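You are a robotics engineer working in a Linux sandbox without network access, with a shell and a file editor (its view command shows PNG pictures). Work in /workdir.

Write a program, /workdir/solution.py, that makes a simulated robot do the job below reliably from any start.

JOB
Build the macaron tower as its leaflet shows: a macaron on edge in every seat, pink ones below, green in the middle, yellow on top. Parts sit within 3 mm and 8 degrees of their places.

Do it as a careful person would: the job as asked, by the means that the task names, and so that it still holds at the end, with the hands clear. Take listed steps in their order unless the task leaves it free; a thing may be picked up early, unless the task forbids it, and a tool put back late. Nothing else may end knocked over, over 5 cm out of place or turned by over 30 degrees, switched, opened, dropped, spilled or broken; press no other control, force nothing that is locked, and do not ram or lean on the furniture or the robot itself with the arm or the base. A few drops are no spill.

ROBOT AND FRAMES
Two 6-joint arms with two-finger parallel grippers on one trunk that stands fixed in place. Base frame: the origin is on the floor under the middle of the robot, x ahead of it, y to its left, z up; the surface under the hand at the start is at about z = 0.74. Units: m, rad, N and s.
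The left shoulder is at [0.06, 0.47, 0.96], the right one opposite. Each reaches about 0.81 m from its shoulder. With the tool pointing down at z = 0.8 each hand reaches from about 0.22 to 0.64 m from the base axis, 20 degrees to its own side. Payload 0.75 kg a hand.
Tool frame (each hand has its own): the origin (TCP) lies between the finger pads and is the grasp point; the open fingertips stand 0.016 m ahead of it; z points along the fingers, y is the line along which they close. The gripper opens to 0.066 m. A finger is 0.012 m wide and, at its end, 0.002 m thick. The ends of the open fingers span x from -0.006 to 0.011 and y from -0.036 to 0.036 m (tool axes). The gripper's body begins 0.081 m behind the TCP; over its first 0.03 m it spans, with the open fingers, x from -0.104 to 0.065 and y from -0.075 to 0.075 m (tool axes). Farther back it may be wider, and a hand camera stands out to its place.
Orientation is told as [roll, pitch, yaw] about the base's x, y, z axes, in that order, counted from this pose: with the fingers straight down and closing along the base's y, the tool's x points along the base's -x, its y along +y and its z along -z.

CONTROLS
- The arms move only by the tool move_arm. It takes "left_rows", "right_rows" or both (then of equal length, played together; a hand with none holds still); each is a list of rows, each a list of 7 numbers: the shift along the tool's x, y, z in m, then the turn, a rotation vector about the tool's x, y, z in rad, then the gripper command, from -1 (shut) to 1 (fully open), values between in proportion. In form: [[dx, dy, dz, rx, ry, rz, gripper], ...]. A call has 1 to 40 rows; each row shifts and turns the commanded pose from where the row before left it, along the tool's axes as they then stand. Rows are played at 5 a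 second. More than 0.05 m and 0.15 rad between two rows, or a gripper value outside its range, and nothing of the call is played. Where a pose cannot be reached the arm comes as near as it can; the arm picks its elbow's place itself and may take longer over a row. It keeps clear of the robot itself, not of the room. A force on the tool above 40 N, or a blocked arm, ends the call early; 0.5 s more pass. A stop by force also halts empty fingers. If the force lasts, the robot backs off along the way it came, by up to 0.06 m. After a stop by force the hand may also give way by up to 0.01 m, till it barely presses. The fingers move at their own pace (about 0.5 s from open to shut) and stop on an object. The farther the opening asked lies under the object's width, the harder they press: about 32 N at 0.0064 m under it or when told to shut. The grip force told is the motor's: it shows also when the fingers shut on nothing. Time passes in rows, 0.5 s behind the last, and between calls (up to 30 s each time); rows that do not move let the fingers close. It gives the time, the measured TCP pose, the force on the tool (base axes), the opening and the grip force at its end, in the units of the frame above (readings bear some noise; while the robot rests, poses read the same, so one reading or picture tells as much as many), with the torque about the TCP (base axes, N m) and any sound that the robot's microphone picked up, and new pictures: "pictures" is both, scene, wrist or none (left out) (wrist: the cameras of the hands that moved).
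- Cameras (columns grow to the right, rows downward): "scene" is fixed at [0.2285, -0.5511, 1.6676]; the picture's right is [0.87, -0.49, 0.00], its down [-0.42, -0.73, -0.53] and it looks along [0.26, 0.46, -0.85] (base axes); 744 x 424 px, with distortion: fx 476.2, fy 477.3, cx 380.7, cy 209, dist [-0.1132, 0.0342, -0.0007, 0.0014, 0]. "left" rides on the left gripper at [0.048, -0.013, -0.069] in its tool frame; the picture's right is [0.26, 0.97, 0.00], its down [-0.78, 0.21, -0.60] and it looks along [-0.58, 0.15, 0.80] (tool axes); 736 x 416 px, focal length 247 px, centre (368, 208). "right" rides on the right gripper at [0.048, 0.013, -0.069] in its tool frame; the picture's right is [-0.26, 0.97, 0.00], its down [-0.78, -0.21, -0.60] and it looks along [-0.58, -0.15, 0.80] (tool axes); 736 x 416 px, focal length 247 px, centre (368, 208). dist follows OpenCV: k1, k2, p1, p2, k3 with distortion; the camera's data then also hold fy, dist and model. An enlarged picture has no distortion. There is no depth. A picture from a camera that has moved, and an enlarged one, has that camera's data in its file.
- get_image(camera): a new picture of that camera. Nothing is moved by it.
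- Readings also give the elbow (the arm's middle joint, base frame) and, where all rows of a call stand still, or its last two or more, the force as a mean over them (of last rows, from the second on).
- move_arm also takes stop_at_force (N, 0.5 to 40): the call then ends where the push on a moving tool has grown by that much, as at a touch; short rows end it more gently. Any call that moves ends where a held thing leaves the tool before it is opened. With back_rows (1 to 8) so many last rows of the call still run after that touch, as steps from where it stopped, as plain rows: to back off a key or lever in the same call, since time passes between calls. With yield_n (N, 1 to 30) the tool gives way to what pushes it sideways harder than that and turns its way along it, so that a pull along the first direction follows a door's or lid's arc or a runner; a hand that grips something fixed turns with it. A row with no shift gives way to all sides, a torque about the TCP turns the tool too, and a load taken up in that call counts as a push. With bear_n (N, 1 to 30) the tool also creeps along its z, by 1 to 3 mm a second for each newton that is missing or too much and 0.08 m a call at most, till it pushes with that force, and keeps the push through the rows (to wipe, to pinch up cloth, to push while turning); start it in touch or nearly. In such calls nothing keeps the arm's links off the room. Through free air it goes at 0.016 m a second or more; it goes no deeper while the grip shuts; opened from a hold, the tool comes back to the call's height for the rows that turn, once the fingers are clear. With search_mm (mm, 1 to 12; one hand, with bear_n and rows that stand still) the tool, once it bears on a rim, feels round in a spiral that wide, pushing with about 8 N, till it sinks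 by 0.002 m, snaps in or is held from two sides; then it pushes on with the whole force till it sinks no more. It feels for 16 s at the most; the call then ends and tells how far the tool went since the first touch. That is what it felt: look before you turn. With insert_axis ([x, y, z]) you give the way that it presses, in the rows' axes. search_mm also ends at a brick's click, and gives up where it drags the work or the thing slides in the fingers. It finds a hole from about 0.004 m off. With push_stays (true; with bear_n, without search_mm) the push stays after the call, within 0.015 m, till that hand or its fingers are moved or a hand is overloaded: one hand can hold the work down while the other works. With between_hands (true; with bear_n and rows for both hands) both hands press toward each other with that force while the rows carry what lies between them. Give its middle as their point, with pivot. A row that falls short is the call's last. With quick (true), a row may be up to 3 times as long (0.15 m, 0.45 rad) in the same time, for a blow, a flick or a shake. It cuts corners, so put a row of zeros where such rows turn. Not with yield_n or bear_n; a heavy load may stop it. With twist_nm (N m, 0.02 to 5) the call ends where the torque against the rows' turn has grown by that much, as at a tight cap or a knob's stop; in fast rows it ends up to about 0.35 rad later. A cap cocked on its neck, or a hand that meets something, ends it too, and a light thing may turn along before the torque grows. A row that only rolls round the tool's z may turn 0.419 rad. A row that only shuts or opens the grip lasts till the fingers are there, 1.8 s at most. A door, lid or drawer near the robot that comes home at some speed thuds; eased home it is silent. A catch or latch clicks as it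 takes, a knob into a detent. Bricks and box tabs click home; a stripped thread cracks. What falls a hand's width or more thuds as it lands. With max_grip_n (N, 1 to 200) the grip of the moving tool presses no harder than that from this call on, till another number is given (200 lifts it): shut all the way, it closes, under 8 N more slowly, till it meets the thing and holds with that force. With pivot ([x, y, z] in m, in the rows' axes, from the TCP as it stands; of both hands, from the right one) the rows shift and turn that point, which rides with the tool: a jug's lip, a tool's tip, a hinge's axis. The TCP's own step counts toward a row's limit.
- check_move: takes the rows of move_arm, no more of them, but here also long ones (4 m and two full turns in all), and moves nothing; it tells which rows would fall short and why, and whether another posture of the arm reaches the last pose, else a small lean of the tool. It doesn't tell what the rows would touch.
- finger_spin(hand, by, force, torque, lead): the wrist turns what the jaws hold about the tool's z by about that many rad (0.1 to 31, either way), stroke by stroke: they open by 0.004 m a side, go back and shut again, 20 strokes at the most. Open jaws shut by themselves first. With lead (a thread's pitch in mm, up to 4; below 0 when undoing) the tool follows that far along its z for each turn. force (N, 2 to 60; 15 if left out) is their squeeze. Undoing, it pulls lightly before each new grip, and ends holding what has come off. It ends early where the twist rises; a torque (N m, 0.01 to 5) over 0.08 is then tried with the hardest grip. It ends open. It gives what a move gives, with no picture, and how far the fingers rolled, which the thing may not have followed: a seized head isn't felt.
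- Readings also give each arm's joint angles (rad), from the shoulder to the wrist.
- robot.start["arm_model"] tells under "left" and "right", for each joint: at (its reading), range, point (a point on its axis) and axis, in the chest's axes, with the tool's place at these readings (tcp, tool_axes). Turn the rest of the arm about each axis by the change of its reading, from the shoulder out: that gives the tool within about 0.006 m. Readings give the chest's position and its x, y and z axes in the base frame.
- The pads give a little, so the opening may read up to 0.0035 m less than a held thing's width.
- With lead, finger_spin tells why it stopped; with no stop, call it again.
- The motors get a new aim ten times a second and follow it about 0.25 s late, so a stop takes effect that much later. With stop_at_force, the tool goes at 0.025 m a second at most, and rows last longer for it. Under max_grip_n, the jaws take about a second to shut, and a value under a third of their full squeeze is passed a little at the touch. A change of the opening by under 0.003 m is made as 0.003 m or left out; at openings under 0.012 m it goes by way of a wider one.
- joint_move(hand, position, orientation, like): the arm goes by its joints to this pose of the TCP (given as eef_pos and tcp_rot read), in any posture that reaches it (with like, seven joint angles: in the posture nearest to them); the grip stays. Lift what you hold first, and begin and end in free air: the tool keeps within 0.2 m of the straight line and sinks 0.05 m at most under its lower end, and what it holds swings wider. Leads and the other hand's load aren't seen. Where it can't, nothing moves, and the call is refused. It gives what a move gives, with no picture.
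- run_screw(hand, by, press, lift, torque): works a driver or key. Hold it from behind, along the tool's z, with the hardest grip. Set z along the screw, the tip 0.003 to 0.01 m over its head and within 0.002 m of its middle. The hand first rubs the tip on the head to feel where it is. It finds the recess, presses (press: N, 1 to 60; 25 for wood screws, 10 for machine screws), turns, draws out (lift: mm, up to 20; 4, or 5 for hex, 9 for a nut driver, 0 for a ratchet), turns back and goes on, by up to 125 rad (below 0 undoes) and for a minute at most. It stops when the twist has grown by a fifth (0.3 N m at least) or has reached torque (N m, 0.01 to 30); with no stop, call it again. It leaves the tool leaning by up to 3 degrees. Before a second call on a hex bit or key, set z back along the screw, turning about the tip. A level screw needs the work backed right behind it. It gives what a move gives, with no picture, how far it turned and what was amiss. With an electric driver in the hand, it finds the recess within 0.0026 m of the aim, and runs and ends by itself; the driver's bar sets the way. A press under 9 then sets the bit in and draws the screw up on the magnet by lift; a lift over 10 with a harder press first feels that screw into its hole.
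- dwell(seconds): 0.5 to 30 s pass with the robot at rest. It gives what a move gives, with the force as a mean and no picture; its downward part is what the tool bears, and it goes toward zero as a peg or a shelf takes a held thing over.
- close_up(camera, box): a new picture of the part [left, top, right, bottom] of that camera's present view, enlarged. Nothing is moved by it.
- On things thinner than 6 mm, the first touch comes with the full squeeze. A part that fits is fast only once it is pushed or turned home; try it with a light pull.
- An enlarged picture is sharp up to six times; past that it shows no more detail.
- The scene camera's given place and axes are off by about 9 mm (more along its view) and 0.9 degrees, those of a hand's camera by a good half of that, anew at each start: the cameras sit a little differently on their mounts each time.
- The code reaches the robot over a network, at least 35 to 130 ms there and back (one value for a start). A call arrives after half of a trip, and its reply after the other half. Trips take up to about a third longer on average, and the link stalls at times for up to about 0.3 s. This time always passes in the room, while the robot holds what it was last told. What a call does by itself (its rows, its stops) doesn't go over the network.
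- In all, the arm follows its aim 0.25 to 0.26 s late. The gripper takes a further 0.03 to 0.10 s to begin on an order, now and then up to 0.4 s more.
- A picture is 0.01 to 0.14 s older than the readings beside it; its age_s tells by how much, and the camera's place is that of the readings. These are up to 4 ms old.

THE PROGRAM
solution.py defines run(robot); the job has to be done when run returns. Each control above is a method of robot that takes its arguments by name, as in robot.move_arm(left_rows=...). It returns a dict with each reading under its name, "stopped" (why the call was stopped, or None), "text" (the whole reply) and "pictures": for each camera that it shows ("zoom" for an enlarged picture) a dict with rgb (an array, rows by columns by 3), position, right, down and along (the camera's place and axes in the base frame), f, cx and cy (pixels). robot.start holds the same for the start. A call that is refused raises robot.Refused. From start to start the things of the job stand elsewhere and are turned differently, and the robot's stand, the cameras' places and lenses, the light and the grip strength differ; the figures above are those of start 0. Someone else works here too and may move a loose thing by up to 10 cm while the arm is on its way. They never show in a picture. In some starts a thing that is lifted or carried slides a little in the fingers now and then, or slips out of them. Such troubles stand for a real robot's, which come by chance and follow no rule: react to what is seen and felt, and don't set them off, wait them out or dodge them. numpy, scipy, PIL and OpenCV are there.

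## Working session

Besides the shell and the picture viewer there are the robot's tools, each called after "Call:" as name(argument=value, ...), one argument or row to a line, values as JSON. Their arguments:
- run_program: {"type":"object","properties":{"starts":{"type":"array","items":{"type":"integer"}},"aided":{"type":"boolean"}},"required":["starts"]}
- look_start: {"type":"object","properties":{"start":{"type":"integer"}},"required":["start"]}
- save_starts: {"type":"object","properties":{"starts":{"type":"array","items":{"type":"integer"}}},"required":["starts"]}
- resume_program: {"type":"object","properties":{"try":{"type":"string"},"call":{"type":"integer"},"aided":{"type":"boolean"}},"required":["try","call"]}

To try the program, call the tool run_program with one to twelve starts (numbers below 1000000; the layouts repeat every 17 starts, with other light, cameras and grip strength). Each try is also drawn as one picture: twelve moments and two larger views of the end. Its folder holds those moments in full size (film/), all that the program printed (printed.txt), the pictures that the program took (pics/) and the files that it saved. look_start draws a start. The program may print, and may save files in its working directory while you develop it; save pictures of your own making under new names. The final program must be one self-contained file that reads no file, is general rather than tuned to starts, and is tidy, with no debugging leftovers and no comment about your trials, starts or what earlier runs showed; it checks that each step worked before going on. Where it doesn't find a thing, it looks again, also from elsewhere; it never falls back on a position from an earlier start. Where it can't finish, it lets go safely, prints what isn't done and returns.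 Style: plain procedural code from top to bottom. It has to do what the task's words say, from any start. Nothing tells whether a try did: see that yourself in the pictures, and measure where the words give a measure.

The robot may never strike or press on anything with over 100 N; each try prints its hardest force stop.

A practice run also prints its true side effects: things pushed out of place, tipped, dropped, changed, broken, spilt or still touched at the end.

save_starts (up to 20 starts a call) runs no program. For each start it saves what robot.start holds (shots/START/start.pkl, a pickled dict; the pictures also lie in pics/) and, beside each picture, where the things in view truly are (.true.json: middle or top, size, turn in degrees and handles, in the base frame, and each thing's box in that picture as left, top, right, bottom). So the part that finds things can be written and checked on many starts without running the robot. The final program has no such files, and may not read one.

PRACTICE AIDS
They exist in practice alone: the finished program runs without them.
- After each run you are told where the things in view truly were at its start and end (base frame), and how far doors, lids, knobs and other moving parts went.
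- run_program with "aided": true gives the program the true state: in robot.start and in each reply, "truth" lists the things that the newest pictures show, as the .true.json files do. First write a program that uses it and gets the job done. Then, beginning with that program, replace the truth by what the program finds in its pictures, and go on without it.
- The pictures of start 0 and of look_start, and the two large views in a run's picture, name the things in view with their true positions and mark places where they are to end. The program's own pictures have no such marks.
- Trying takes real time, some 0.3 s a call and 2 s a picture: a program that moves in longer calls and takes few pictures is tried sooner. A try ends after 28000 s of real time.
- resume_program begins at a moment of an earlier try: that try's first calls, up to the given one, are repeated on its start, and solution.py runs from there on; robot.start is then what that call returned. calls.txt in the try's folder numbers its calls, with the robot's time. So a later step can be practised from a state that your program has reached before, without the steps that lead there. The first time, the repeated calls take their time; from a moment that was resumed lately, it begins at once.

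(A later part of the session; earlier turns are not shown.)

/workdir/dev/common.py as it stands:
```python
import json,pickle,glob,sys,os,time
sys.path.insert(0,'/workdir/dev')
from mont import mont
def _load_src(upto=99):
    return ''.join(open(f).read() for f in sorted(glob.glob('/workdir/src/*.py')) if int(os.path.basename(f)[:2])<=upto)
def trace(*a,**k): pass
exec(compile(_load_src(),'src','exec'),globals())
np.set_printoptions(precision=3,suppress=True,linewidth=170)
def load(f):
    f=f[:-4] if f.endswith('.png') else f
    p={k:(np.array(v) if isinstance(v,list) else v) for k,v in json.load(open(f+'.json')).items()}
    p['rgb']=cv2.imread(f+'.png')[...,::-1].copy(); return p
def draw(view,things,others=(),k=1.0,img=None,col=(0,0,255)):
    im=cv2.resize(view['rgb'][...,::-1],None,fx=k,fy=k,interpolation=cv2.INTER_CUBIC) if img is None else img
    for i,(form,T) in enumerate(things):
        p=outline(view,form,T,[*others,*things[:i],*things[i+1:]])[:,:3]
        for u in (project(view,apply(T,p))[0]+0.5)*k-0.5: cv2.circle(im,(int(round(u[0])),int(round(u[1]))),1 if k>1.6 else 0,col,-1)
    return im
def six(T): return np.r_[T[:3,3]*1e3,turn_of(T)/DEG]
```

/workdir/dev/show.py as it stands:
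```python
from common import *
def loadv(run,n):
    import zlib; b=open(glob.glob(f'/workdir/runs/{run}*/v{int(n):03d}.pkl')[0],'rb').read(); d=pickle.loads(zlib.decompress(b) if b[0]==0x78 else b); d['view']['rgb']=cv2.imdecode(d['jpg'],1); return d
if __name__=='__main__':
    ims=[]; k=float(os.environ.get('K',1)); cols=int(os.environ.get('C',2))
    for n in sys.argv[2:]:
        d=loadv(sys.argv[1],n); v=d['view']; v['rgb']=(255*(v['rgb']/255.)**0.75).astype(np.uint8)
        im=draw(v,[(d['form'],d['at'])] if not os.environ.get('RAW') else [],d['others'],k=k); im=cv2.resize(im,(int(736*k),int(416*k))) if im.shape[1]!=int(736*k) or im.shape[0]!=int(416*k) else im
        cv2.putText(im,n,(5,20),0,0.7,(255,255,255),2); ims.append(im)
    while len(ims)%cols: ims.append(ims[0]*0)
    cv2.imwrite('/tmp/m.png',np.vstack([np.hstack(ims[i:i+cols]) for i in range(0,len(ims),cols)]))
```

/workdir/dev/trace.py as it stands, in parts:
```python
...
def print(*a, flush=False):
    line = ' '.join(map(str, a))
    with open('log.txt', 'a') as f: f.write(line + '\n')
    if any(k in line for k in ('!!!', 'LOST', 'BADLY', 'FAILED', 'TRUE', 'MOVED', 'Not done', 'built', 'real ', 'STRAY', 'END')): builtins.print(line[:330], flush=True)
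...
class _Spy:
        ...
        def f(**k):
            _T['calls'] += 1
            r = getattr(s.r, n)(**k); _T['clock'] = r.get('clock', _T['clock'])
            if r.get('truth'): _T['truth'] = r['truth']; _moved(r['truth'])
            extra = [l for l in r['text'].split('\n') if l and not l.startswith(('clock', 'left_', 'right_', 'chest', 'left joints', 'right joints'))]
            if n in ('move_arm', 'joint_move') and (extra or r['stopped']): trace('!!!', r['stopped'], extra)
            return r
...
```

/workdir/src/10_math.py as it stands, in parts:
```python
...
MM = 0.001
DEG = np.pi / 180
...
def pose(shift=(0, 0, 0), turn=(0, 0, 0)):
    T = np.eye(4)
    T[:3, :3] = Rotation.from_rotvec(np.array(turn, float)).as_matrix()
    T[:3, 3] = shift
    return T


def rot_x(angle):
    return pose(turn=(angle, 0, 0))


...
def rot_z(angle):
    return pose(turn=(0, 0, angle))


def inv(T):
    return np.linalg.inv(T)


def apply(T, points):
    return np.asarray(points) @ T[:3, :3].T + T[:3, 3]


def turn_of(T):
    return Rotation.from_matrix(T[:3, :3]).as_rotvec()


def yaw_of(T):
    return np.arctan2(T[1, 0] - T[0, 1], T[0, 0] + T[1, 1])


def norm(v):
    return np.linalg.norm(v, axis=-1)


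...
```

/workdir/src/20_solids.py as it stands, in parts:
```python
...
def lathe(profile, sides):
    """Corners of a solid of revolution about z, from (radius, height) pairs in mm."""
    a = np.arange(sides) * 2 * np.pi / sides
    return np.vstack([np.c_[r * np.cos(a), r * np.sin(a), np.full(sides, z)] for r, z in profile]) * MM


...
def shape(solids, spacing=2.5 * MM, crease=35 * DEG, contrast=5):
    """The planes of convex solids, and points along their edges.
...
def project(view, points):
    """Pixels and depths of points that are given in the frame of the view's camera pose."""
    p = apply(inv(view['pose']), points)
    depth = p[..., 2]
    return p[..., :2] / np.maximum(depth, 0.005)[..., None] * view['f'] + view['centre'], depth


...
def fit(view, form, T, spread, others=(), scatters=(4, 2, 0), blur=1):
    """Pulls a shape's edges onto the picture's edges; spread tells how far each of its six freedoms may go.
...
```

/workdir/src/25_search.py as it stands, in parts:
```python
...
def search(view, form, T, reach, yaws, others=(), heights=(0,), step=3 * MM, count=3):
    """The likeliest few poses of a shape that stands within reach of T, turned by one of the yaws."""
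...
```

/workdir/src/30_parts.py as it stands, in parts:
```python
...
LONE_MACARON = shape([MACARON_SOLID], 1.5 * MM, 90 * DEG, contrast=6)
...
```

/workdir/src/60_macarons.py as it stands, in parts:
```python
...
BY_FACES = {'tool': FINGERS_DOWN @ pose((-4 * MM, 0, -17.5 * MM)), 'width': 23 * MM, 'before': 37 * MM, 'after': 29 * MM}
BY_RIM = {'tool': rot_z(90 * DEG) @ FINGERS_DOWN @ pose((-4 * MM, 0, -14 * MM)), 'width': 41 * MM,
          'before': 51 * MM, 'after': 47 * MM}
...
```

```bash
cd /workdir; awk '/##### the top/,/##### the yellow/' runs/021_start2/log.txt | cut -c1-170; awk '/##### the base/,/##### the pink/' runs/021_start0/log.txt | cut -c1-170
```

```text
 548 1011s ##### the top tier 
 551 1018s look top tier [28.1 4.9 3.3 | -1.9 -1.7 2.0] 0.7907 v154
 551 1018s way 0.3593 
 554 1025s look top tier [1.5 -4.9 0.2 | -1.2 -0.3 0.2] 0.8006 v155
 554 1025s miss [-47.7 3.6 -129.5 | -1.0 -0.5 0.1] 
 556 1028s look top tier [0.4 0.4 0.4 | -0.1 0.3 0.7] 0.7875 v156
 556 1028s miss [0.5 1.9 -6.7 | 0.1 -0.3 0.2] 
 562 1038s end [-0.6 -0.6 0.8 | 0.0 -0.2 0.0] 
 563 1039s grip 0.0279 
 568 1046s look middle tier [40.8 5.3 -3.5 | 1.2 -1.8 2.5] 0.6221 v157
 569      MOVED top tier [0.639, -0.168, 0.824] -116.0 -> [0.38, -0.011, 0.94] -103.0 1
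 570 1058s look middle tier [-0.9 1.3 0.6 | 0.4 0.7 0.5] 0.6352 v158
 570 1058s watch [23.4 -1.5 -0.3 | -1.1 -0.1 2.2] 0.7963 v159
 570 1058s miss [25.8 -2.5 21.0 | -1.2 -0.3 1.8] 
 571      MOVED top tier [0.38, -0.011, 0.94] -103.0 -> [0.353, -0.016, 0.918] -105.0 0
 575 1068s look middle tier [0.0 -0.0 0.3 | -0.3 -0.0 -0.0] 0.6203 v160
 575 1068s watch [0.8 -0.8 -0.2 | 0.0 -0.0 -0.2] 0.7701 v161
 575 1068s miss [-1.4 -1.8 -2.1 | -0.2 0.4 -0.0] 
 582      MOVED top tier [0.353, -0.013, 0.915] -105.0 -> [0.356, -0.01, 0.915] -108.0 6
 583 1080s look middle tier [0.6 -0.1 -0.0 | 0.5 0.7 -0.0] 0.6049 v162
 583 1080s watch [-2.2 -3.9 0.0 | -6.0 5.0 -2.5] 0.7626 v163
 583 1080s off [-0.5 3.2 11.4 | -4.6 3.6 -2.5] 
 584      MOVED top tier [0.356, -0.01, 0.915] -108.0 -> [0.354, -0.015, 0.926] -107.0 8
 585 1084s look middle tier [-0.8 0.1 -0.2 | -0.2 -0.6 -0.7] 0.6251 v164
 585 1084s watch [1.3 1.2 1.0 | -0.3 1.0 0.8] 0.7789 v165
 585 1084s miss [-3.5 -2.6 6.9 | -5.8 5.7 -1.4] 
 586      MOVED top tier [0.354, -0.015, 0.926] -107.0 -> [0.356, -0.017, 0.915] -106.0 1
 589 1091s look middle tier [0.8 -1.2 -1.4 | 0.0 -0.5 0.5] 0.6189 v166
 589 1091s watch [-2.1 -1.5 -1.6 | 0.2 0.6 -0.9] 0.7858 v167
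 589 1091s miss [0.6 1.0 -1.7 | 0.4 0.8 -0.9] 
 597 1103s look middle tier [0.0 0.2 0.5 | -0.1 0.0 -0.1] 0.6399 v168
 597 1103s watch [0.4 -0.3 -1.3 | 0.1 0.4 0.0] 0.7496 v169
 597 1103s off [0.8 0.4 0.6 | 0.2 -0.1 0.4] 
 603 1114s look middle tier [-0.0 -0.2 -0.4 | 0.1 0.1 -0.1] 0.646 v170
 603 1114s watch [1.1 0.1 0.9 | -0.2 0.1 0.3] 0.8046 v171
 603 1114s off [0.4 0.5 0.9 | -0.2 0.1 0.3] 
 603 1114s ##### the yellow macarons 
  23   95s ##### the base 
  26  107s look base [-16.0 0.7 -2.1 | -0.0 -0.8 0.2] 0.6989 v009
  26  107s way 0.6112 
  29  117s look base [-0.1 -0.1 -0.8 | -0.2 0.2 -0.7] 0.6987 v010
  29  117s miss [-17.9 -2.9 -61.9 | -0.5 0.1 -0.3] 
  31  120s look base [0.4 0.2 0.1 | -0.1 0.6 -0.2] 0.6824 v011
  31  120s miss [7.4 -1.3 -4.0 | 0.1 -0.1 -0.2] 
  37  129s end [-0.8 -0.2 -2.1 | 0.1 0.0 0.0] 
  38  131s grip 0.0283 
  39      MOVED tower base [0.624, -0.096, 0.78] 93.0 -> [0.473, -0.075, 0.78] 91.0 0
  40      MOVED tower base [0.473, -0.075, 0.78] 91.0 -> [0.365, -0.04, 0.78] 90.0 0
  40  145s slid [-0.292  0.067  0.   ] [-0.272  0.052 -0.009] None [9.9, 5.9, -1.1] 
  41      MOVED tower base [0.365, -0.04, 0.78] 90.0 -> [0.359, -0.037, 0.78] 90.0 0
  47  156s look base [7.9 6.2 2.3 | 0.9 -0.0 -2.4] 0.7075 v012
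  47  156s way 0.262 
  50  164s look base [1.1 -0.1 -0.1 | -0.1 0.2 0.0] 0.6915 v013
  50  164s miss [0.2 0.8 -65.1 | 0.3 -0.4 -0.6] 
  52  167s look base [-0.3 0.5 0.0 | -0.2 0.0 -0.0] 0.6994 v014
  52  167s miss [1.9 -2.2 -6.2 | -0.2 0.3 0.1] 
  57  175s end [-0.6 -1.0 -0.9 | 0.2 0.2 -0.0] 
  58  177s grip 0.0291 
  59      MOVED tower base [0.359, -0.037, 0.78] 90.0 -> [0.354, -0.016, 0.78] 91.0 0
  59  180s slid [-0.027  0.039  0.   ] [-0.005  0.023 -0.001] None [-2.0, -13.7, 3.4] 
  66  190s look base [-2.4 0.4 0.5 | 0.3 -0.0 1.5] 0.7065 v015
  66  190s way 0.2624 
  69  198s look base [0.2 0.2 -0.6 | -0.1 0.0 -0.1] 0.6951 v016
  69  198s miss [3.4 -0.3 -70.6 | 0.2 -0.7 -0.0] 
  71  201s look base [0.2 0.4 0.2 | -0.2 0.0 -0.1] 0.7009 v017
  71  201s miss [1.8 -0.5 -8.9 | 0.0 -0.6 -0.0] 
  77  210s end [-0.7 -0.2 -0.6 | 0.1 -0.1 -0.1] 
  78  212s grip 0.0293 
  79  214s slid [-0.02   0.016  0.   ] [ 0.  0. -0.] None [-1.9, -15.9, 2.8] 
  86  224s look base [-0.8 -0.5 0.2 | 0.2 -0.1 0.1] 0.7061 v018
  87  224s key base [0.326 0.304 0.761] v019
  87  224s ##### the pink macarons 
```

View /workdir/runs/021_start0/film.png

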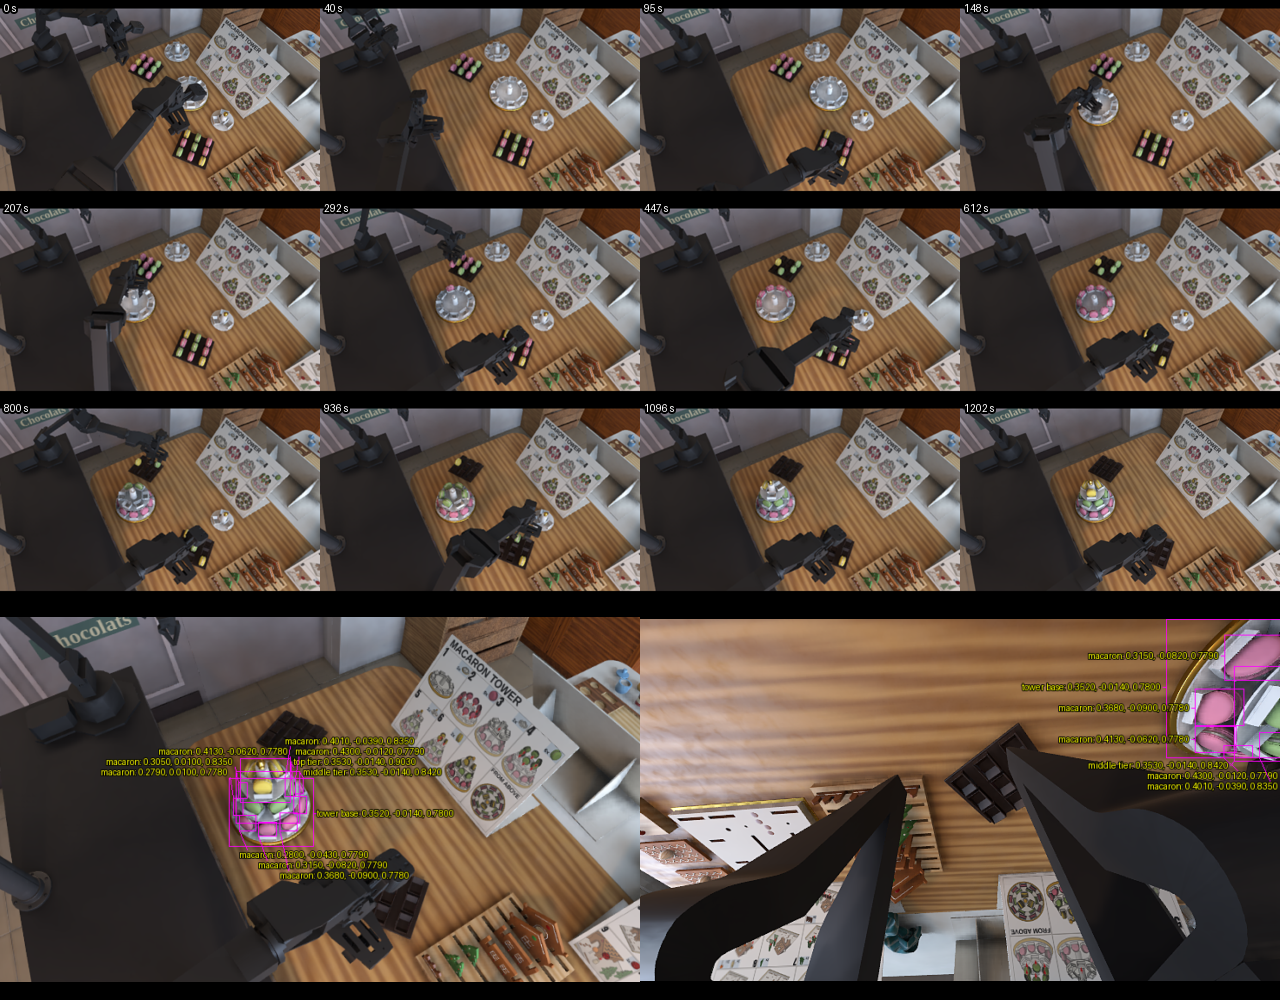

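```bash
cd /workdir/dev && cat > stats.py <<'EOF'
import re,sys,glob,numpy as np
np.set_printoptions(precision=2,suppress=True,linewidth=200)
def P(l): 
    m=re.search(r'\[([-\d. ]+)\|([-\d. ]+)\]',l); return np.array((m[1]+m[2]).split(),float)
for d in sorted(sum((glob.glob(f'/workdir/runs/{r}*') for r in sys.argv[1:]),[])):
    L=open(d+'/log.txt').read().split('\n'); print('==',d.split('/')[-1])
    def low(key,n=3):
        v=sorted((float(l.split()[-2]),l.split()[-1]) for l in L if key in l and re.search(r' v\d+$',l)); return ' '.join('%.2f:%s'%x for x in v[:n])
    def big(key,f,n=3):
        v=sorted(((f(P(l)),l.split()[0]) for l in L if key in l),reverse=True); return ' '.join('%.1f@%s'%x for x in v[:n])
    print(' scores: rack',low(' look rack',2),'| base',low(' look base',2),'| mid',low(' look middle',2),'| top',low(' look top',2),'| watch',low(' watch ',1),'| held',low(' held ',2),'| seated',low(' seated ',2),'| scene',low(' scene ',1))
    n=np.linalg.norm
    print(' end xy',big(' end ',lambda p:n(p[:2])),'| end z',big(' end ',lambda p:abs(p[2])),'| held shift',big(' held ',lambda p:n(p[:3])),'| held turn',big(' held ',lambda p:n(p[3:])),'| seated',big(' seated ',lambda p:n(p[:3])),'turn',big(' seated ',lambda p:n(p[3:]),2))
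    w=sorted((float(l.split()[3]),l.split()[0]) for l in L if ' way ' in l)[::-1]; print(' way',w[:4],'| key',[l.split('key')[1] for l in L if ' key ' in l],'| calib',[l.split()[-1] for l in L if 'calibrate' in l], '| =====',sum('=====' in l for l in L))
EOF
python3 stats.py 021; grep -h shades /workdir/runs/021*/log.txt | cut -c1-330
```

```text
== 021_start0
 scores: rack 0.62:v166 0.65:v122 | base 0.54:v097 0.55:v101 | mid 0.55:v163 0.58:v161 | top 0.61:v179 0.62:v177 | watch 0.72:v098 | held 0.59:v023 0.62:v025 | seated 0.76:v136 0.79:v120 | scene 0.66:v001
 end xy 3.6@99 1.8@610 1.8@422 | end z 4.9@99 3.2@624 2.1@547 | held shift 19.6@104 5.8@289 5.4@522 | held turn 2.1@263 2.0@588 1.7@444 | seated 2.5@137 2.3@164 2.2@301 turn 2.5@164 2.5@481
 way [(2.856, '586'), (1.412, '333'), (1.305, '642'), (0.6112, '26')] | key [' base [0.326 0.304 0.761] v019', ' middle tier [0.534 0.792] v093'] | calib ['0.7944', '0.787'] | ===== 18
== 021_start1
 scores: rack 0.56:v105 0.57:v113 | base 0.53:v100 0.54:v102 | mid 0.50:v162 0.51:v160 | top 0.62:v176 0.63:v178 | watch 0.64:v159 | held 0.60:v169 0.60:v115 | seated 0.71:v119 0.74:v171 | scene 0.61:v003
 end xy 2.0@383 1.9@436 1.6@599 | end z 4.1@612 2.5@398 2.5@172 | held shift 4.1@604 3.9@632 3.4@431 | held turn 3.2@634 2.3@577 2.2@632 | seated 2.8@522 2.0@189 2.0@161 turn 3.0@467 2.7@319
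 way [(1.516, '324'), (1.458, '575'), (0.9082, '630'), (0.4539, '175')] | key [' base [0.357 0.367 0.74 ] v018', ' middle tier [0.461 0.685] v092'] | calib ['0.729', '0.7306'] | ===== 18
== 021_start2
 scores: rack 0.66:v173 0.69:v060 | base 0.59:v102 0.59:v100 | mid 0.56:v106 0.60:v162 | top 0.72:v174 0.73:v192 | watch 0.74:v101 | held 0.61:v187 0.70:v177 | seated 0.74:v179 0.79:v137 | scene 0.63:v003
 end xy 3.3@348 2.9@627 2.5@218 | end z 5.2@35 2.9@627 2.9@348 | held shift 3.6@425 3.0@239 2.9@619 | held turn 2.4@425 2.2@619 1.8@679 | seated 1.7@663 1.6@463 1.3@167 turn 3.9@663 3.3@437
 way [(0.5728, '617'), (0.5315, '677'), (0.5283, '651'), (0.4515, '449')] | key [' base [0.417 0.734 0.387] v018', ' middle tier [0.733 0.304] v092'] | calib ['0.8681', '0.7738'] | ===== 18
== 021_start3
 scores: rack 0.59:v163 0.66:v100 | base 0.58:v097 0.58:v093 | mid 0.60:v156 0.60:v158 | top 0.64:v164 0.66:v187 | watch 0.71:v159 | held 0.65:v178 0.69:v170 | seated 0.72:v172 0.75:v125 | scene 0.68:v003
 end xy 2.7@170 2.1@464 1.7@121 | end z 3.9@344 3.1@170 2.9@121 | held shift 3.4@533 3.2@60 3.1@469 | held turn 2.9@537 1.7@441 1.7@596 | seated 2.4@478 1.8@125 1.6@227 turn 2.0@546 2.0@274
 way [(1.002, '279'), (0.5771, '594'), (0.5213, '558'), (0.5212, '531')] | key [' base [0.71  0.301 0.29 ] v013', ' middle tier [0.767 0.384] v087'] | calib ['0.7454', '0.776'] | ===== 18
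  23   95s shades [-0.015  0.568  0.027  0.547 -0.02   0.32   0.506  0.003  0.005  0.296  0.013  0.547  0.003  0.544 -0.02   0.004  0.552  0.352] [ 0.055 -0.316 -0.054 -0.274  0.023  0.238 -0.199 -0.008 -0.015  0.341 -0.021 -0.343  0.014 -0.316 -0.006  0.013 -0.314  0.236] 
  21   84s shades [-0.106  0.611  0.027  0.536  0.008  0.405  0.555  0.026  0.045  0.341  0.028  0.578 -0.04   0.599  0.038 -0.025  0.571  0.362] [ 0.169 -0.366 -0.041 -0.149 -0.009  0.162 -0.208 -0.035 -0.084  0.305 -0.048 -0.326  0.071 -0.379 -0.082  0.059 -0.329  0.217] 
  21   84s shades [ 0.002  0.557 -0.062  0.534  0.055  0.327  0.535  0.057 -0.052  0.352 -0.088  0.488  0.075  0.501 -0.072  0.084  0.514  0.266] [-0.    -0.352  0.078 -0.282 -0.064  0.335 -0.3   -0.078  0.065  0.017  0.136 -0.187 -0.097 -0.215  0.096 -0.135 -0.277  0.377] 
  21   83s shades [-0.036  0.448 -0.039  0.464  0.046  0.269  0.471  0.026  0.004  0.293  0.023  0.418  0.059  0.404 -0.11   0.027  0.403  0.248] [ 0.062 -0.241  0.044 -0.193 -0.062  0.278 -0.221 -0.041 -0.003  0.032 -0.034 -0.11  -0.079 -0.202  0.144 -0.031 -0.186  0.322] 
```

```bash
cd /workdir && sed -n '/^  87  224s =====/,/^ 11[0-9].*=====/p' runs/021_start0/log.txt | cut -c1-150 | head -30; sed -n '/^ 58[0-9].*way/,/seated/p' runs/021_start0/log.txt | cut -c1-150 | head; cd dev;  K=1.2 C=2 python3 show.py 021_start0 21 23 25 27
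```

```text
  87  224s ===== pink left 0 8 
  88  232s way 0.271 
  91  239s look rack [-3.2 4.3 -2.7 | 1.4 2.5 0.0] 0.7713 v020
  91  239s miss [-1.6 -3.8 -78.3 | -0.3 2.2 -0.5] 
  93  241s look rack [0.1 0.7 -0.3 | 0.0 0.1 0.1] 0.6561 v021
  93  241s miss [2.4 1.7 -5.3 | -0.2 0.1 0.4] 
  99  250s end [0.8 3.5 -4.9 | -1.0 0.2 0.1] 
 100  252s grip 0.0238 
 102  255s way 0.3827 
 104  261s look base [14.3 -0.0 -1.6 | 1.4 -2.5 -1.3] 0.7386 v022
 104  261s held [12.0 -0.2 -15.5 | 1.6 -0.0 0.3] [-0.008 -0.     0.033] 0.5941 v023
 104  261s miss [-9.9 -2.6 -57.2 | 0.9 -1.7 -1.5] 
 106  264s look base [0.4 -0.5 0.1 | -0.0 -0.2 0.1] 0.7324 v024
 106  264s held [0.1 0.1 -0.4 | 0.1 -0.0 0.5] [-0.008 -0.     0.033] 0.616 v025
 106  264s miss [0.2 0.9 -7.9 | 0.1 -0.0 -0.9] 
 110  270s end [0.8 -1.0 -0.7 | -0.1 0.1 0.2] 
 114  274s look base [-0.2 0.2 0.1 | -0.0 0.0 -0.0] 0.7316 v026
 114  274s seated base 8 [-0.8 -0.2 1.3 | -2.2 -0.0 -0.5] 0.8375 v027
 114  274s ===== pink left 2 0 
 586 1067s way 2.856 
 588 1072s look top tier [-0.4 4.1 -2.9 | -1.6 -0.1 -2.5] 0.6767 v167
 588 1072s held [-0.3 1.1 -1.3 | 2.0 0.0 -0.1] [0.003 0.    0.015] 0.7912 v168
 588 1072s miss [36.6 3.1 -70.5 | 1.7 -0.5 -1.5] 
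 590 1075s look top tier [-2.8 -0.7 0.7 | 0.1 -0.2 0.8] 0.6254 v169
 590 1075s held [-0.0 0.0 0.0 | -0.0 -0.0 -0.4] [0.003 0.    0.015] 0.7515 v170
 590 1075s miss [2.3 2.8 1.9 | -0.0 -0.0 0.7] 
 596 1085s end [-0.4 -0.6 1.1 | -0.1 -0.1 -0.1] 
 600 1089s look top tier [0.3 -0.5 0.6 | 0.3 -0.9 0.3] 0.6536 v171
 600 1089s seated top tier 0 [-0.2 -0.9 0.1 | 1.0 0.0 0.6] 0.8511 v172
```

View /tmp/m.png

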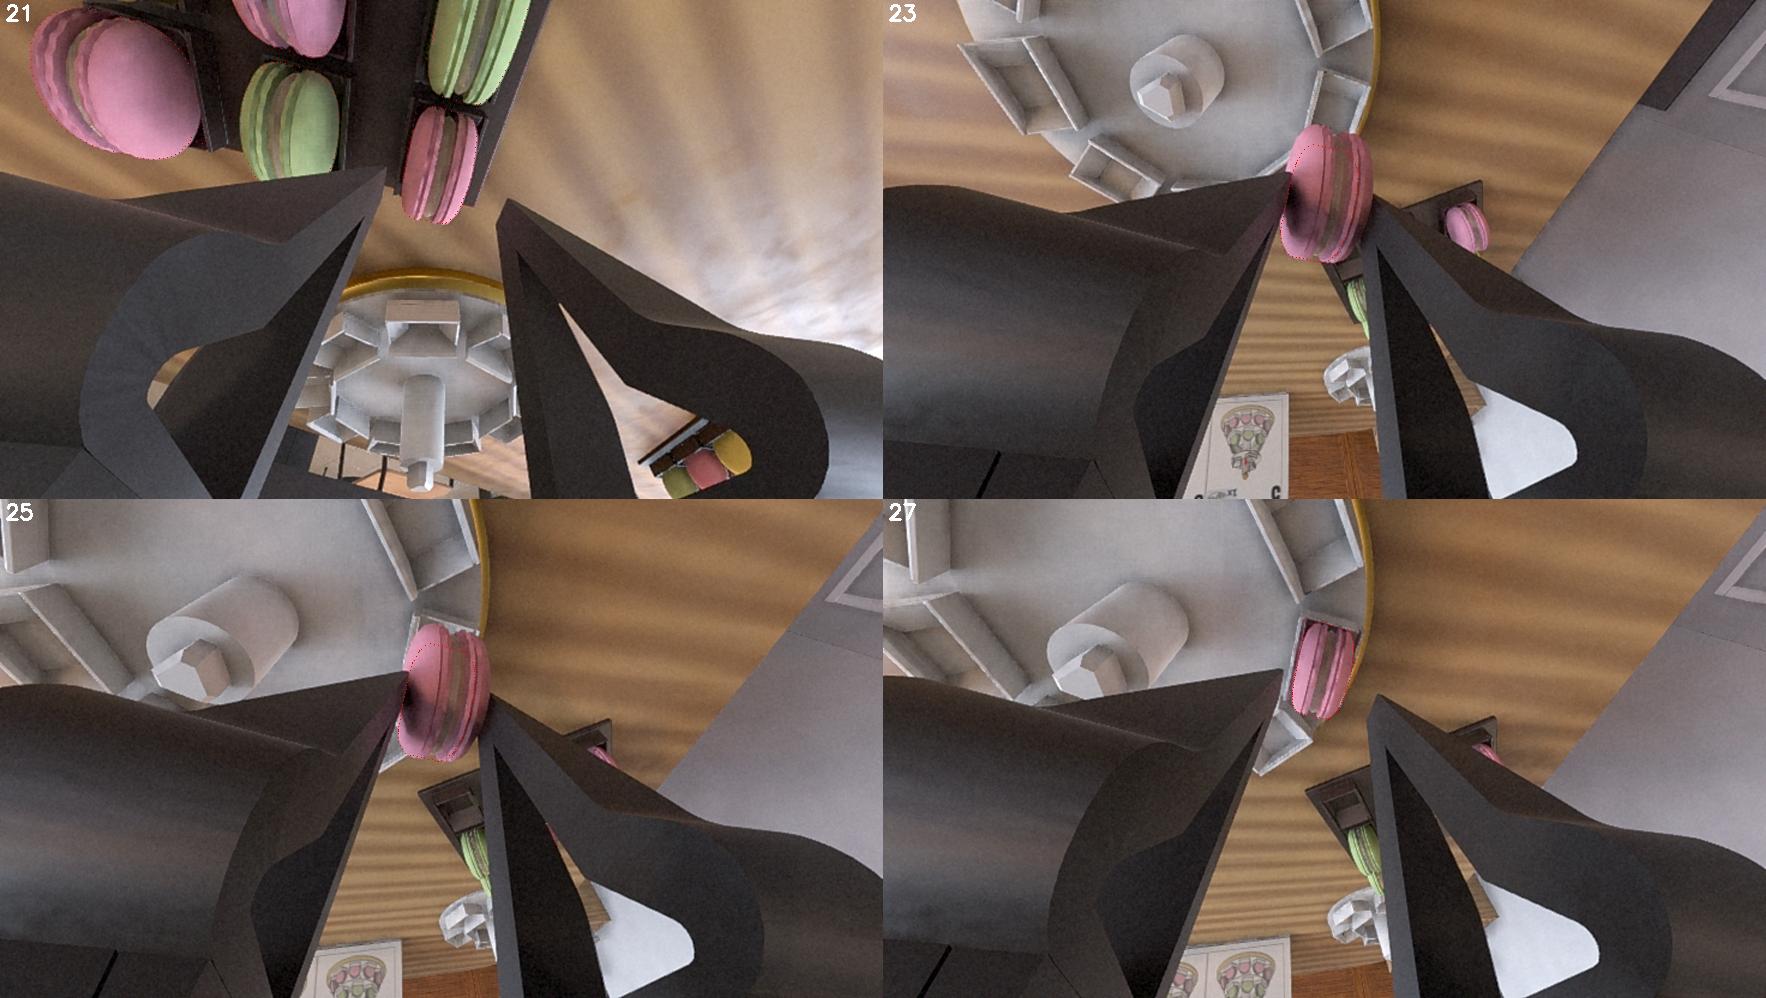

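```bash
cd /workdir/dev && cat > t_held2.py <<'EOF'
from show import *
d=loadv('021_start0',23); v=d['view']
start=inv(BY_FACES['tool'])
for dz in (0,3,6):
  for dx in (-3,0,3):
    T,s=fit(v,LONE_MACARON,pose((dx*MM,0,dz*MM))@start,[0.003]*3+[0.03,1e-4,0.03],d['others']); print(dx,dz,T[:3,3]*1e3,s)
    if dx==0 and dz==3: best=T
c=project(v,best[:3,3])[0]
im=draw(v,[(LONE_MACARON,best)],d['others'],k=6); im=draw(v,[(LONE_MACARON,d['at'])],d['others'],k=6,img=im,col=(255,0,0))
x,y=(c*6).astype(int); cv2.imwrite('/tmp/m.png',im[max(0,y-420):y+420,max(0,x-400):x+400])
EOF
python3 t_held2.py
```

```text
-3 0 [ 1.787 -1.318 20.304] 0.7188147772832695
0 0 [ 1.255 -1.301 21.432] 0.5222906279493293
3 0 [ 7.966 -0.376 20.561] 0.4161943751998784
-3 3 [ 1.442 -1.45  21.049] 0.7323968459319048
0 3 [ 1.485 -1.482 21.022] 0.7318762357196791
3 3 [ 7.822 -0.328 20.731] 0.41880014918733166
-3 6 [ 1.451 -1.493 21.053] 0.7316142109237797
0 6 [ 1.437 -1.459 21.074] 0.7400878827358118
3 6 [ 4.817 -0.297 26.916] 0.39948659791312374
```

View /tmp/m.png

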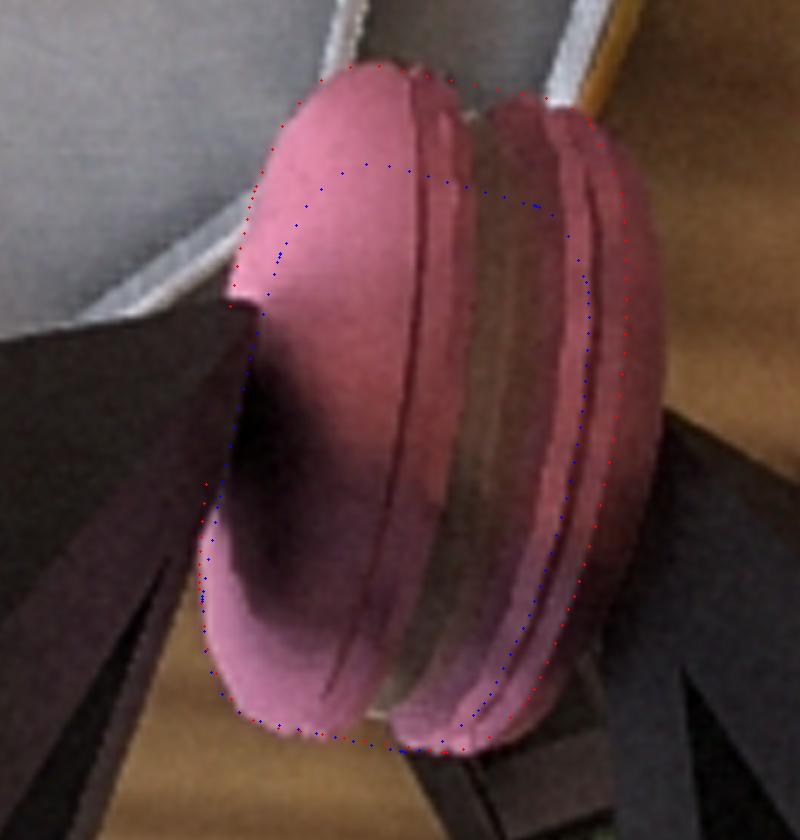

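```bash
cd /workdir/dev && cat > held_data.py <<'EOF'
from show import *
import re
def held_views(runs):
    out=[]
    for run in runs:
      for dname in sorted(glob.glob(f'/workdir/runs/{run}*')):
        run=dname.split('/')[-1]; L=open(dname+'/log.txt').read().split('\n'); col=None
        for i,l in enumerate(L):
            if '=====' in l: col=l.split()[3]
            if ' held ' in l and re.search(r' v\d+$',l):
                n=int(l.split()[-1][1:]); d=loadv(run,n); p=loadv(run,n-1)
                name={'base':'tower base'}.get(L[i-1].split('look ')[1].split(' [')[0],L[i-1].split('look ')[1].split(' [')[0])
                tr=[t for t in d['truth'] if t['name']==name]
                true=None
                if tr:
                    t=tr[0]; Tt=pose((*t['centre'][:2],t['foot_top_z'][0]))@rot_z(yaw_of(p['at']))
                    tool=Tt@inv(p['at'])@p['view']['pose']@inv(d['view']['pose'])
                    c=min((apply(inv(tool),m['centre']) for m in d['truth'] if m['name']=='macaron'),key=lambda c:norm(c-[0.004,0,0.017]))
                    if norm(c-[0.004,0,0.017])<0.02: true=c
                out.append(dict(run=run,n=n,view=d['view'],others=d['others'],at=d['at'],true=true,col=col))
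    return out
if __name__=='__main__':
    H=held_views(sys.argv[1:]); pickle.dump(H,open('/tmp/held.pkl','wb')); print(len(H),sum(h['true'] is not None for h in H))
    E=np.array([h['at'][:3,3]-h['true'] for h in H if h['true'] is not None])*1e3; print(np.median(E,0),np.percentile(norm(E),[50,90,97,100]))
EOF
python3 held_data.py 021; cat > t_mac.py <<'EOF'
from show import *
H=pickle.load(open('/tmp/held.pkl','rb'))[1::5]
def model(p):
    r1,y1,r2,y2,r3,y3,r4,y4,rf,yf,rc=p
    S=[apply(rot_x(90*DEG),lathe([(r,s*y) for r,y in ((7,11.5),(r1,y1),(r2,y2),(r3,y3),(r4,y4),(rf,yf))],32)) for s in(-1,1)]
    return shape(S+[apply(rot_x(90*DEG),lathe([(rc,-yf),(rc,yf)],32))],1.5*MM,60*DEG,6)
p=np.array([13,11.15,17.2,9.9,20.1,7.6,20.7,5.7,20.3,3.2,17.5]); sp=[0.003]*3+[0.1,1e-4,0.1]
F=model(p)
for h in H: h['T']=fit(h['view'],F,h['at'],sp,h['others'])[0]
def cost(p):
    F=model(p); return np.mean([fit(h['view'],F,h['T'],sp,h['others'],(0,))[1] for h in H])
best=cost(p); print(best)
for step in (0.5,0.3,0.2,0.15):
    for k in (9,8,10,6,7,4,5,3,1):
        for s in (1,-1):
            while True:
                q=p.copy(); q[k]+=s*step; c=cost(q)
                if c<=best: break
                p,best=q,c
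    F=model(p)
    for h in H: h['T']=fit(h['view'],F,h['T'],sp,h['others'])[0]
    best=cost(p); print(step,best,p,flush=True)
ims=[]
for h in H[::4][:8]:
    c=project(h['view'],h['T'][:3,3])[0]; im=draw(h['view'],[(F,h['T'])],h['others'],k=3.5); x,y=(c*3.5).astype(int); ims.append(im[y-240:y+240,x-200:x+200])
cv2.imwrite('/tmp/m.png',np.vstack([np.hstack(ims[:4]),np.hstack(ims[4:8])]))
EOF
OMP_NUM_THREADS=1 python3 t_mac.py
```

```text
148 106
[-0.754  0.003  0.041] [ 1.651  7.039  7.927 15.488]
0.6456865981074172
0.5 0.6892019848579631 [13.   11.15 17.2   9.9  20.1   7.6  20.7   5.7  20.8   3.2  17.  ]
0.3 0.7115080631622087 [13.   11.15 17.2   9.9  20.4   7.6  20.1   5.7  21.1   3.2  16.4 ]
0.2 0.713867984127431 [13.   11.15 17.2   9.9  20.4   7.8  20.1   5.7  21.3   3.2  16.6 ]
0.15 0.7141411524476705 [13.  11.3 17.2  9.9 20.4  7.8 20.1  5.7 21.3  3.2 16.6]
```

View /tmp/m.png

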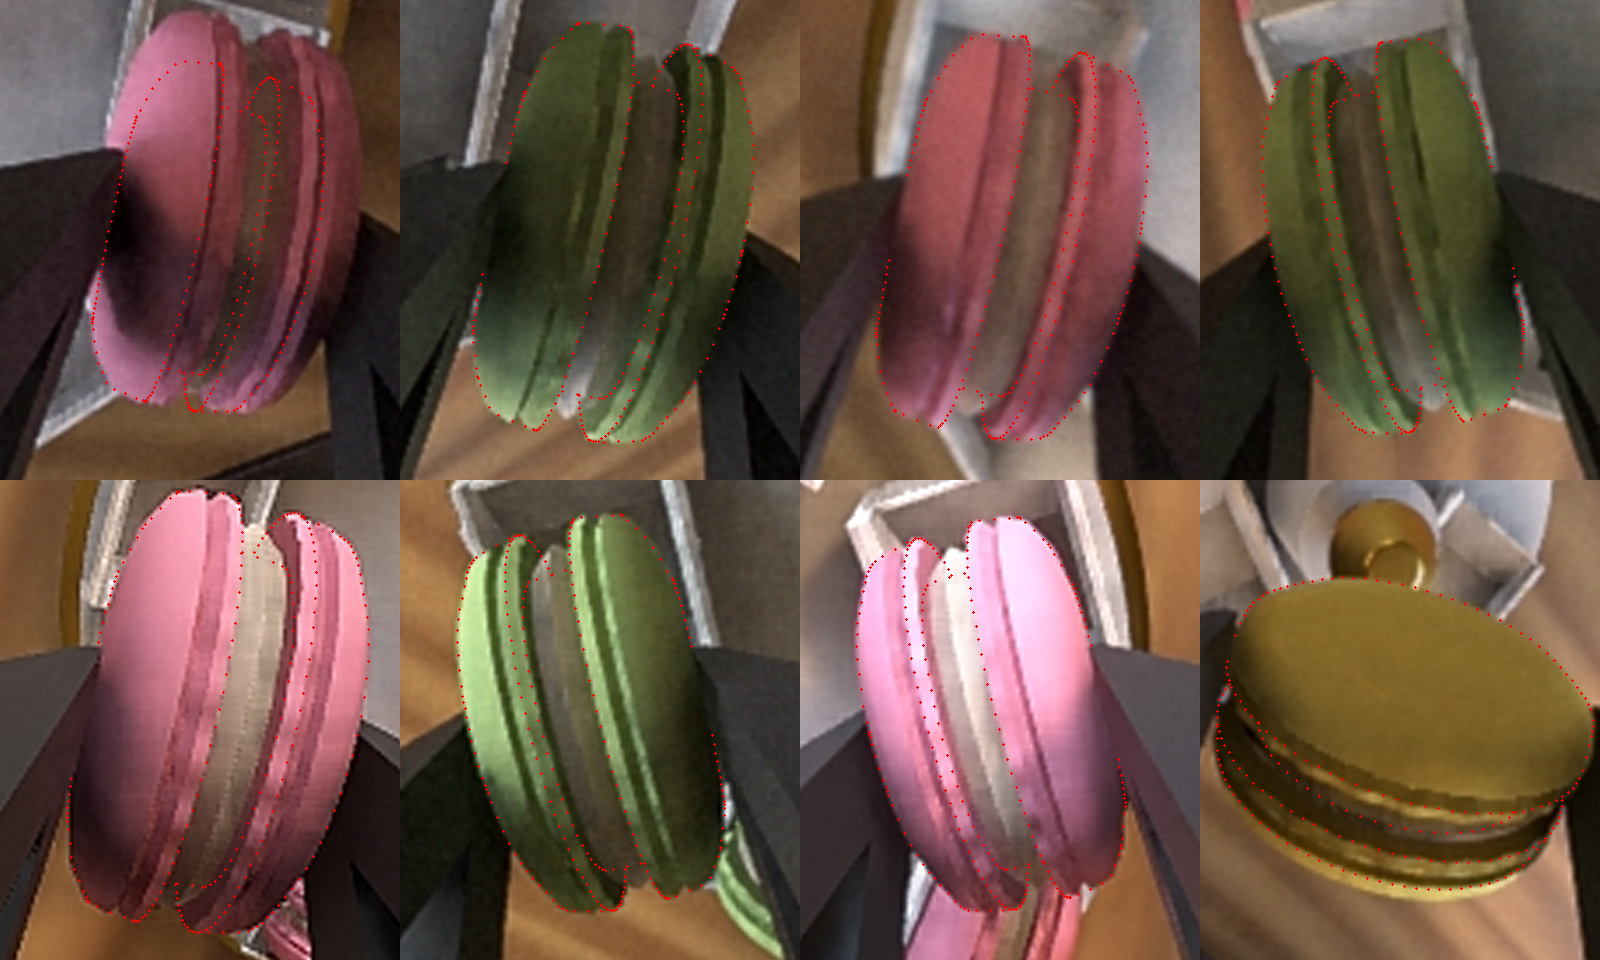

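```bash
cd /workdir/dev && cat > t_mac2.py <<'EOF'
from show import *
from multiprocessing import Pool
H=pickle.load(open('/tmp/held.pkl','rb'))
S=[apply(rot_x(90*DEG),lathe([(r,s*y) for r,y in ((7,11.5),(13,11.2),(17.2,9.9),(20.3,7.7),(20.9,3.2))],32)) for s in(-1,1)]
TWO=shape(S+[apply(rot_x(90*DEG),lathe([(17,-3.2),(17,3.2)],32))],1.5*MM,60*DEG,6)
def chroma(view):
    c=cv2.GaussianBlur(view['rgb'].astype(np.float32),(0,0),0.5)+10
    return {**{k:view[k] for k in('pose','f','centre')},'rgb':np.log(c/c.mean(2,keepdims=True))*120}
def both(view):
    c=chroma(view); c['rgb']=np.dstack([c['rgb'],15*np.log(view['rgb'].astype(np.float32).mean(2)+15)]); return c
def one(h):
    start=inv((BY_RIM if h['col']=='yellow' else BY_FACES)['tool']); out=[]
    for F in (LONE_MACARON,TWO):
        for v in (h['view'],chroma(h['view']),both(h['view'])):
            T,s=fit(v,F,start,[0.004]*3+[0.1,1e-4,0.1],h['others'],(10,6,3,0)); out.append(np.r_[T[:3,3]*1e3,turn_of(inv(start)@T)/DEG,s])
    return out
if __name__=='__main__':
    R=np.array(Pool(2).map(one,H)); ok=np.array([h['true'] is not None for h in H]); tr=np.array([h['true'] for h in H if h['true'] is not None])*1e3
    col=np.array([h['col'] for h in H])
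    for k in range(6):
        E=R[ok,k,:3]-tr
        print(k,' | '.join('%s %s %s'%(c,np.median(E[col[ok]==c],0).round(1),np.percentile(norm(E[col[ok]==c]),[50,90,100]).round(1)) for c in('pink','green','yellow')))
        D=R[1:,k]-R[:-1,k]; same=np.array([H[i+1]['n']-H[i]['n']==2 and H[i+1]['run']==H[i]['run'] for i in range(len(H)-1)])
        print('    repeat shift',np.percentile(norm(D[same,:3]),[50,90,100]).round(1),'turn',np.percentile(norm(D[same,3:6]),[50,90,100]).round(1),'score',np.percentile(R[:,k,6],[0,5,50]).round(2),'first',R[0,k].round(1))
    pickle.dump(R,open('/tmp/R.pkl','wb'))
EOF
OMP_NUM_THREADS=1 python3 t_mac2.py
```

```text
numpy/_core/fromnumeric.py:3860: RuntimeWarning: Mean of empty slice.
  return _methods._mean(a, axis=axis, dtype=dtype,
numpy/_core/_methods.py:136: RuntimeWarning: invalid value encountered in divide
  ret = um.true_divide(
Traceback (most recent call last):
  File "/workdir/dev/t_mac2.py", line 22, in <module>
    print(k,' | '.join('%s %s %s'%(c,np.median(E[col[ok]==c],0).round(1),np.percentile(norm(E[col[ok]==c]),[50,90,100]).round(1)) for c in('pink','green','yellow')))
            ~~~~~~~~~~^^^^^^^^^^^^^^^^^^^^^^^^^^^^^^^^^^^^^^^^^^^^^^^^^^^^^^^^^^^^^^^^^^^^^^^^^^^^^^^^^^^^^^^^^^^^^^^^^^^^^^^^^^^^^^^^^^^^^^^^^^^^^^^^^^^^^^^^^^^^^^
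  File "/workdir/dev/t_mac2.py", line 22, in <genexpr>
    print(k,' | '.join('%s %s %s'%(c,np.median(E[col[ok]==c],0).round(1),np.percentile(norm(E[col[ok]==c]),[50,90,100]).round(1)) for c in('pink','green','yellow')))
                                                                         ~~~~~~~~~~~~~^^^^^^^^^^^^^^^^^^^^^^^^^^^^^^^^^
IndexError: index -1 is out of bounds for axis 0 with size 0
```

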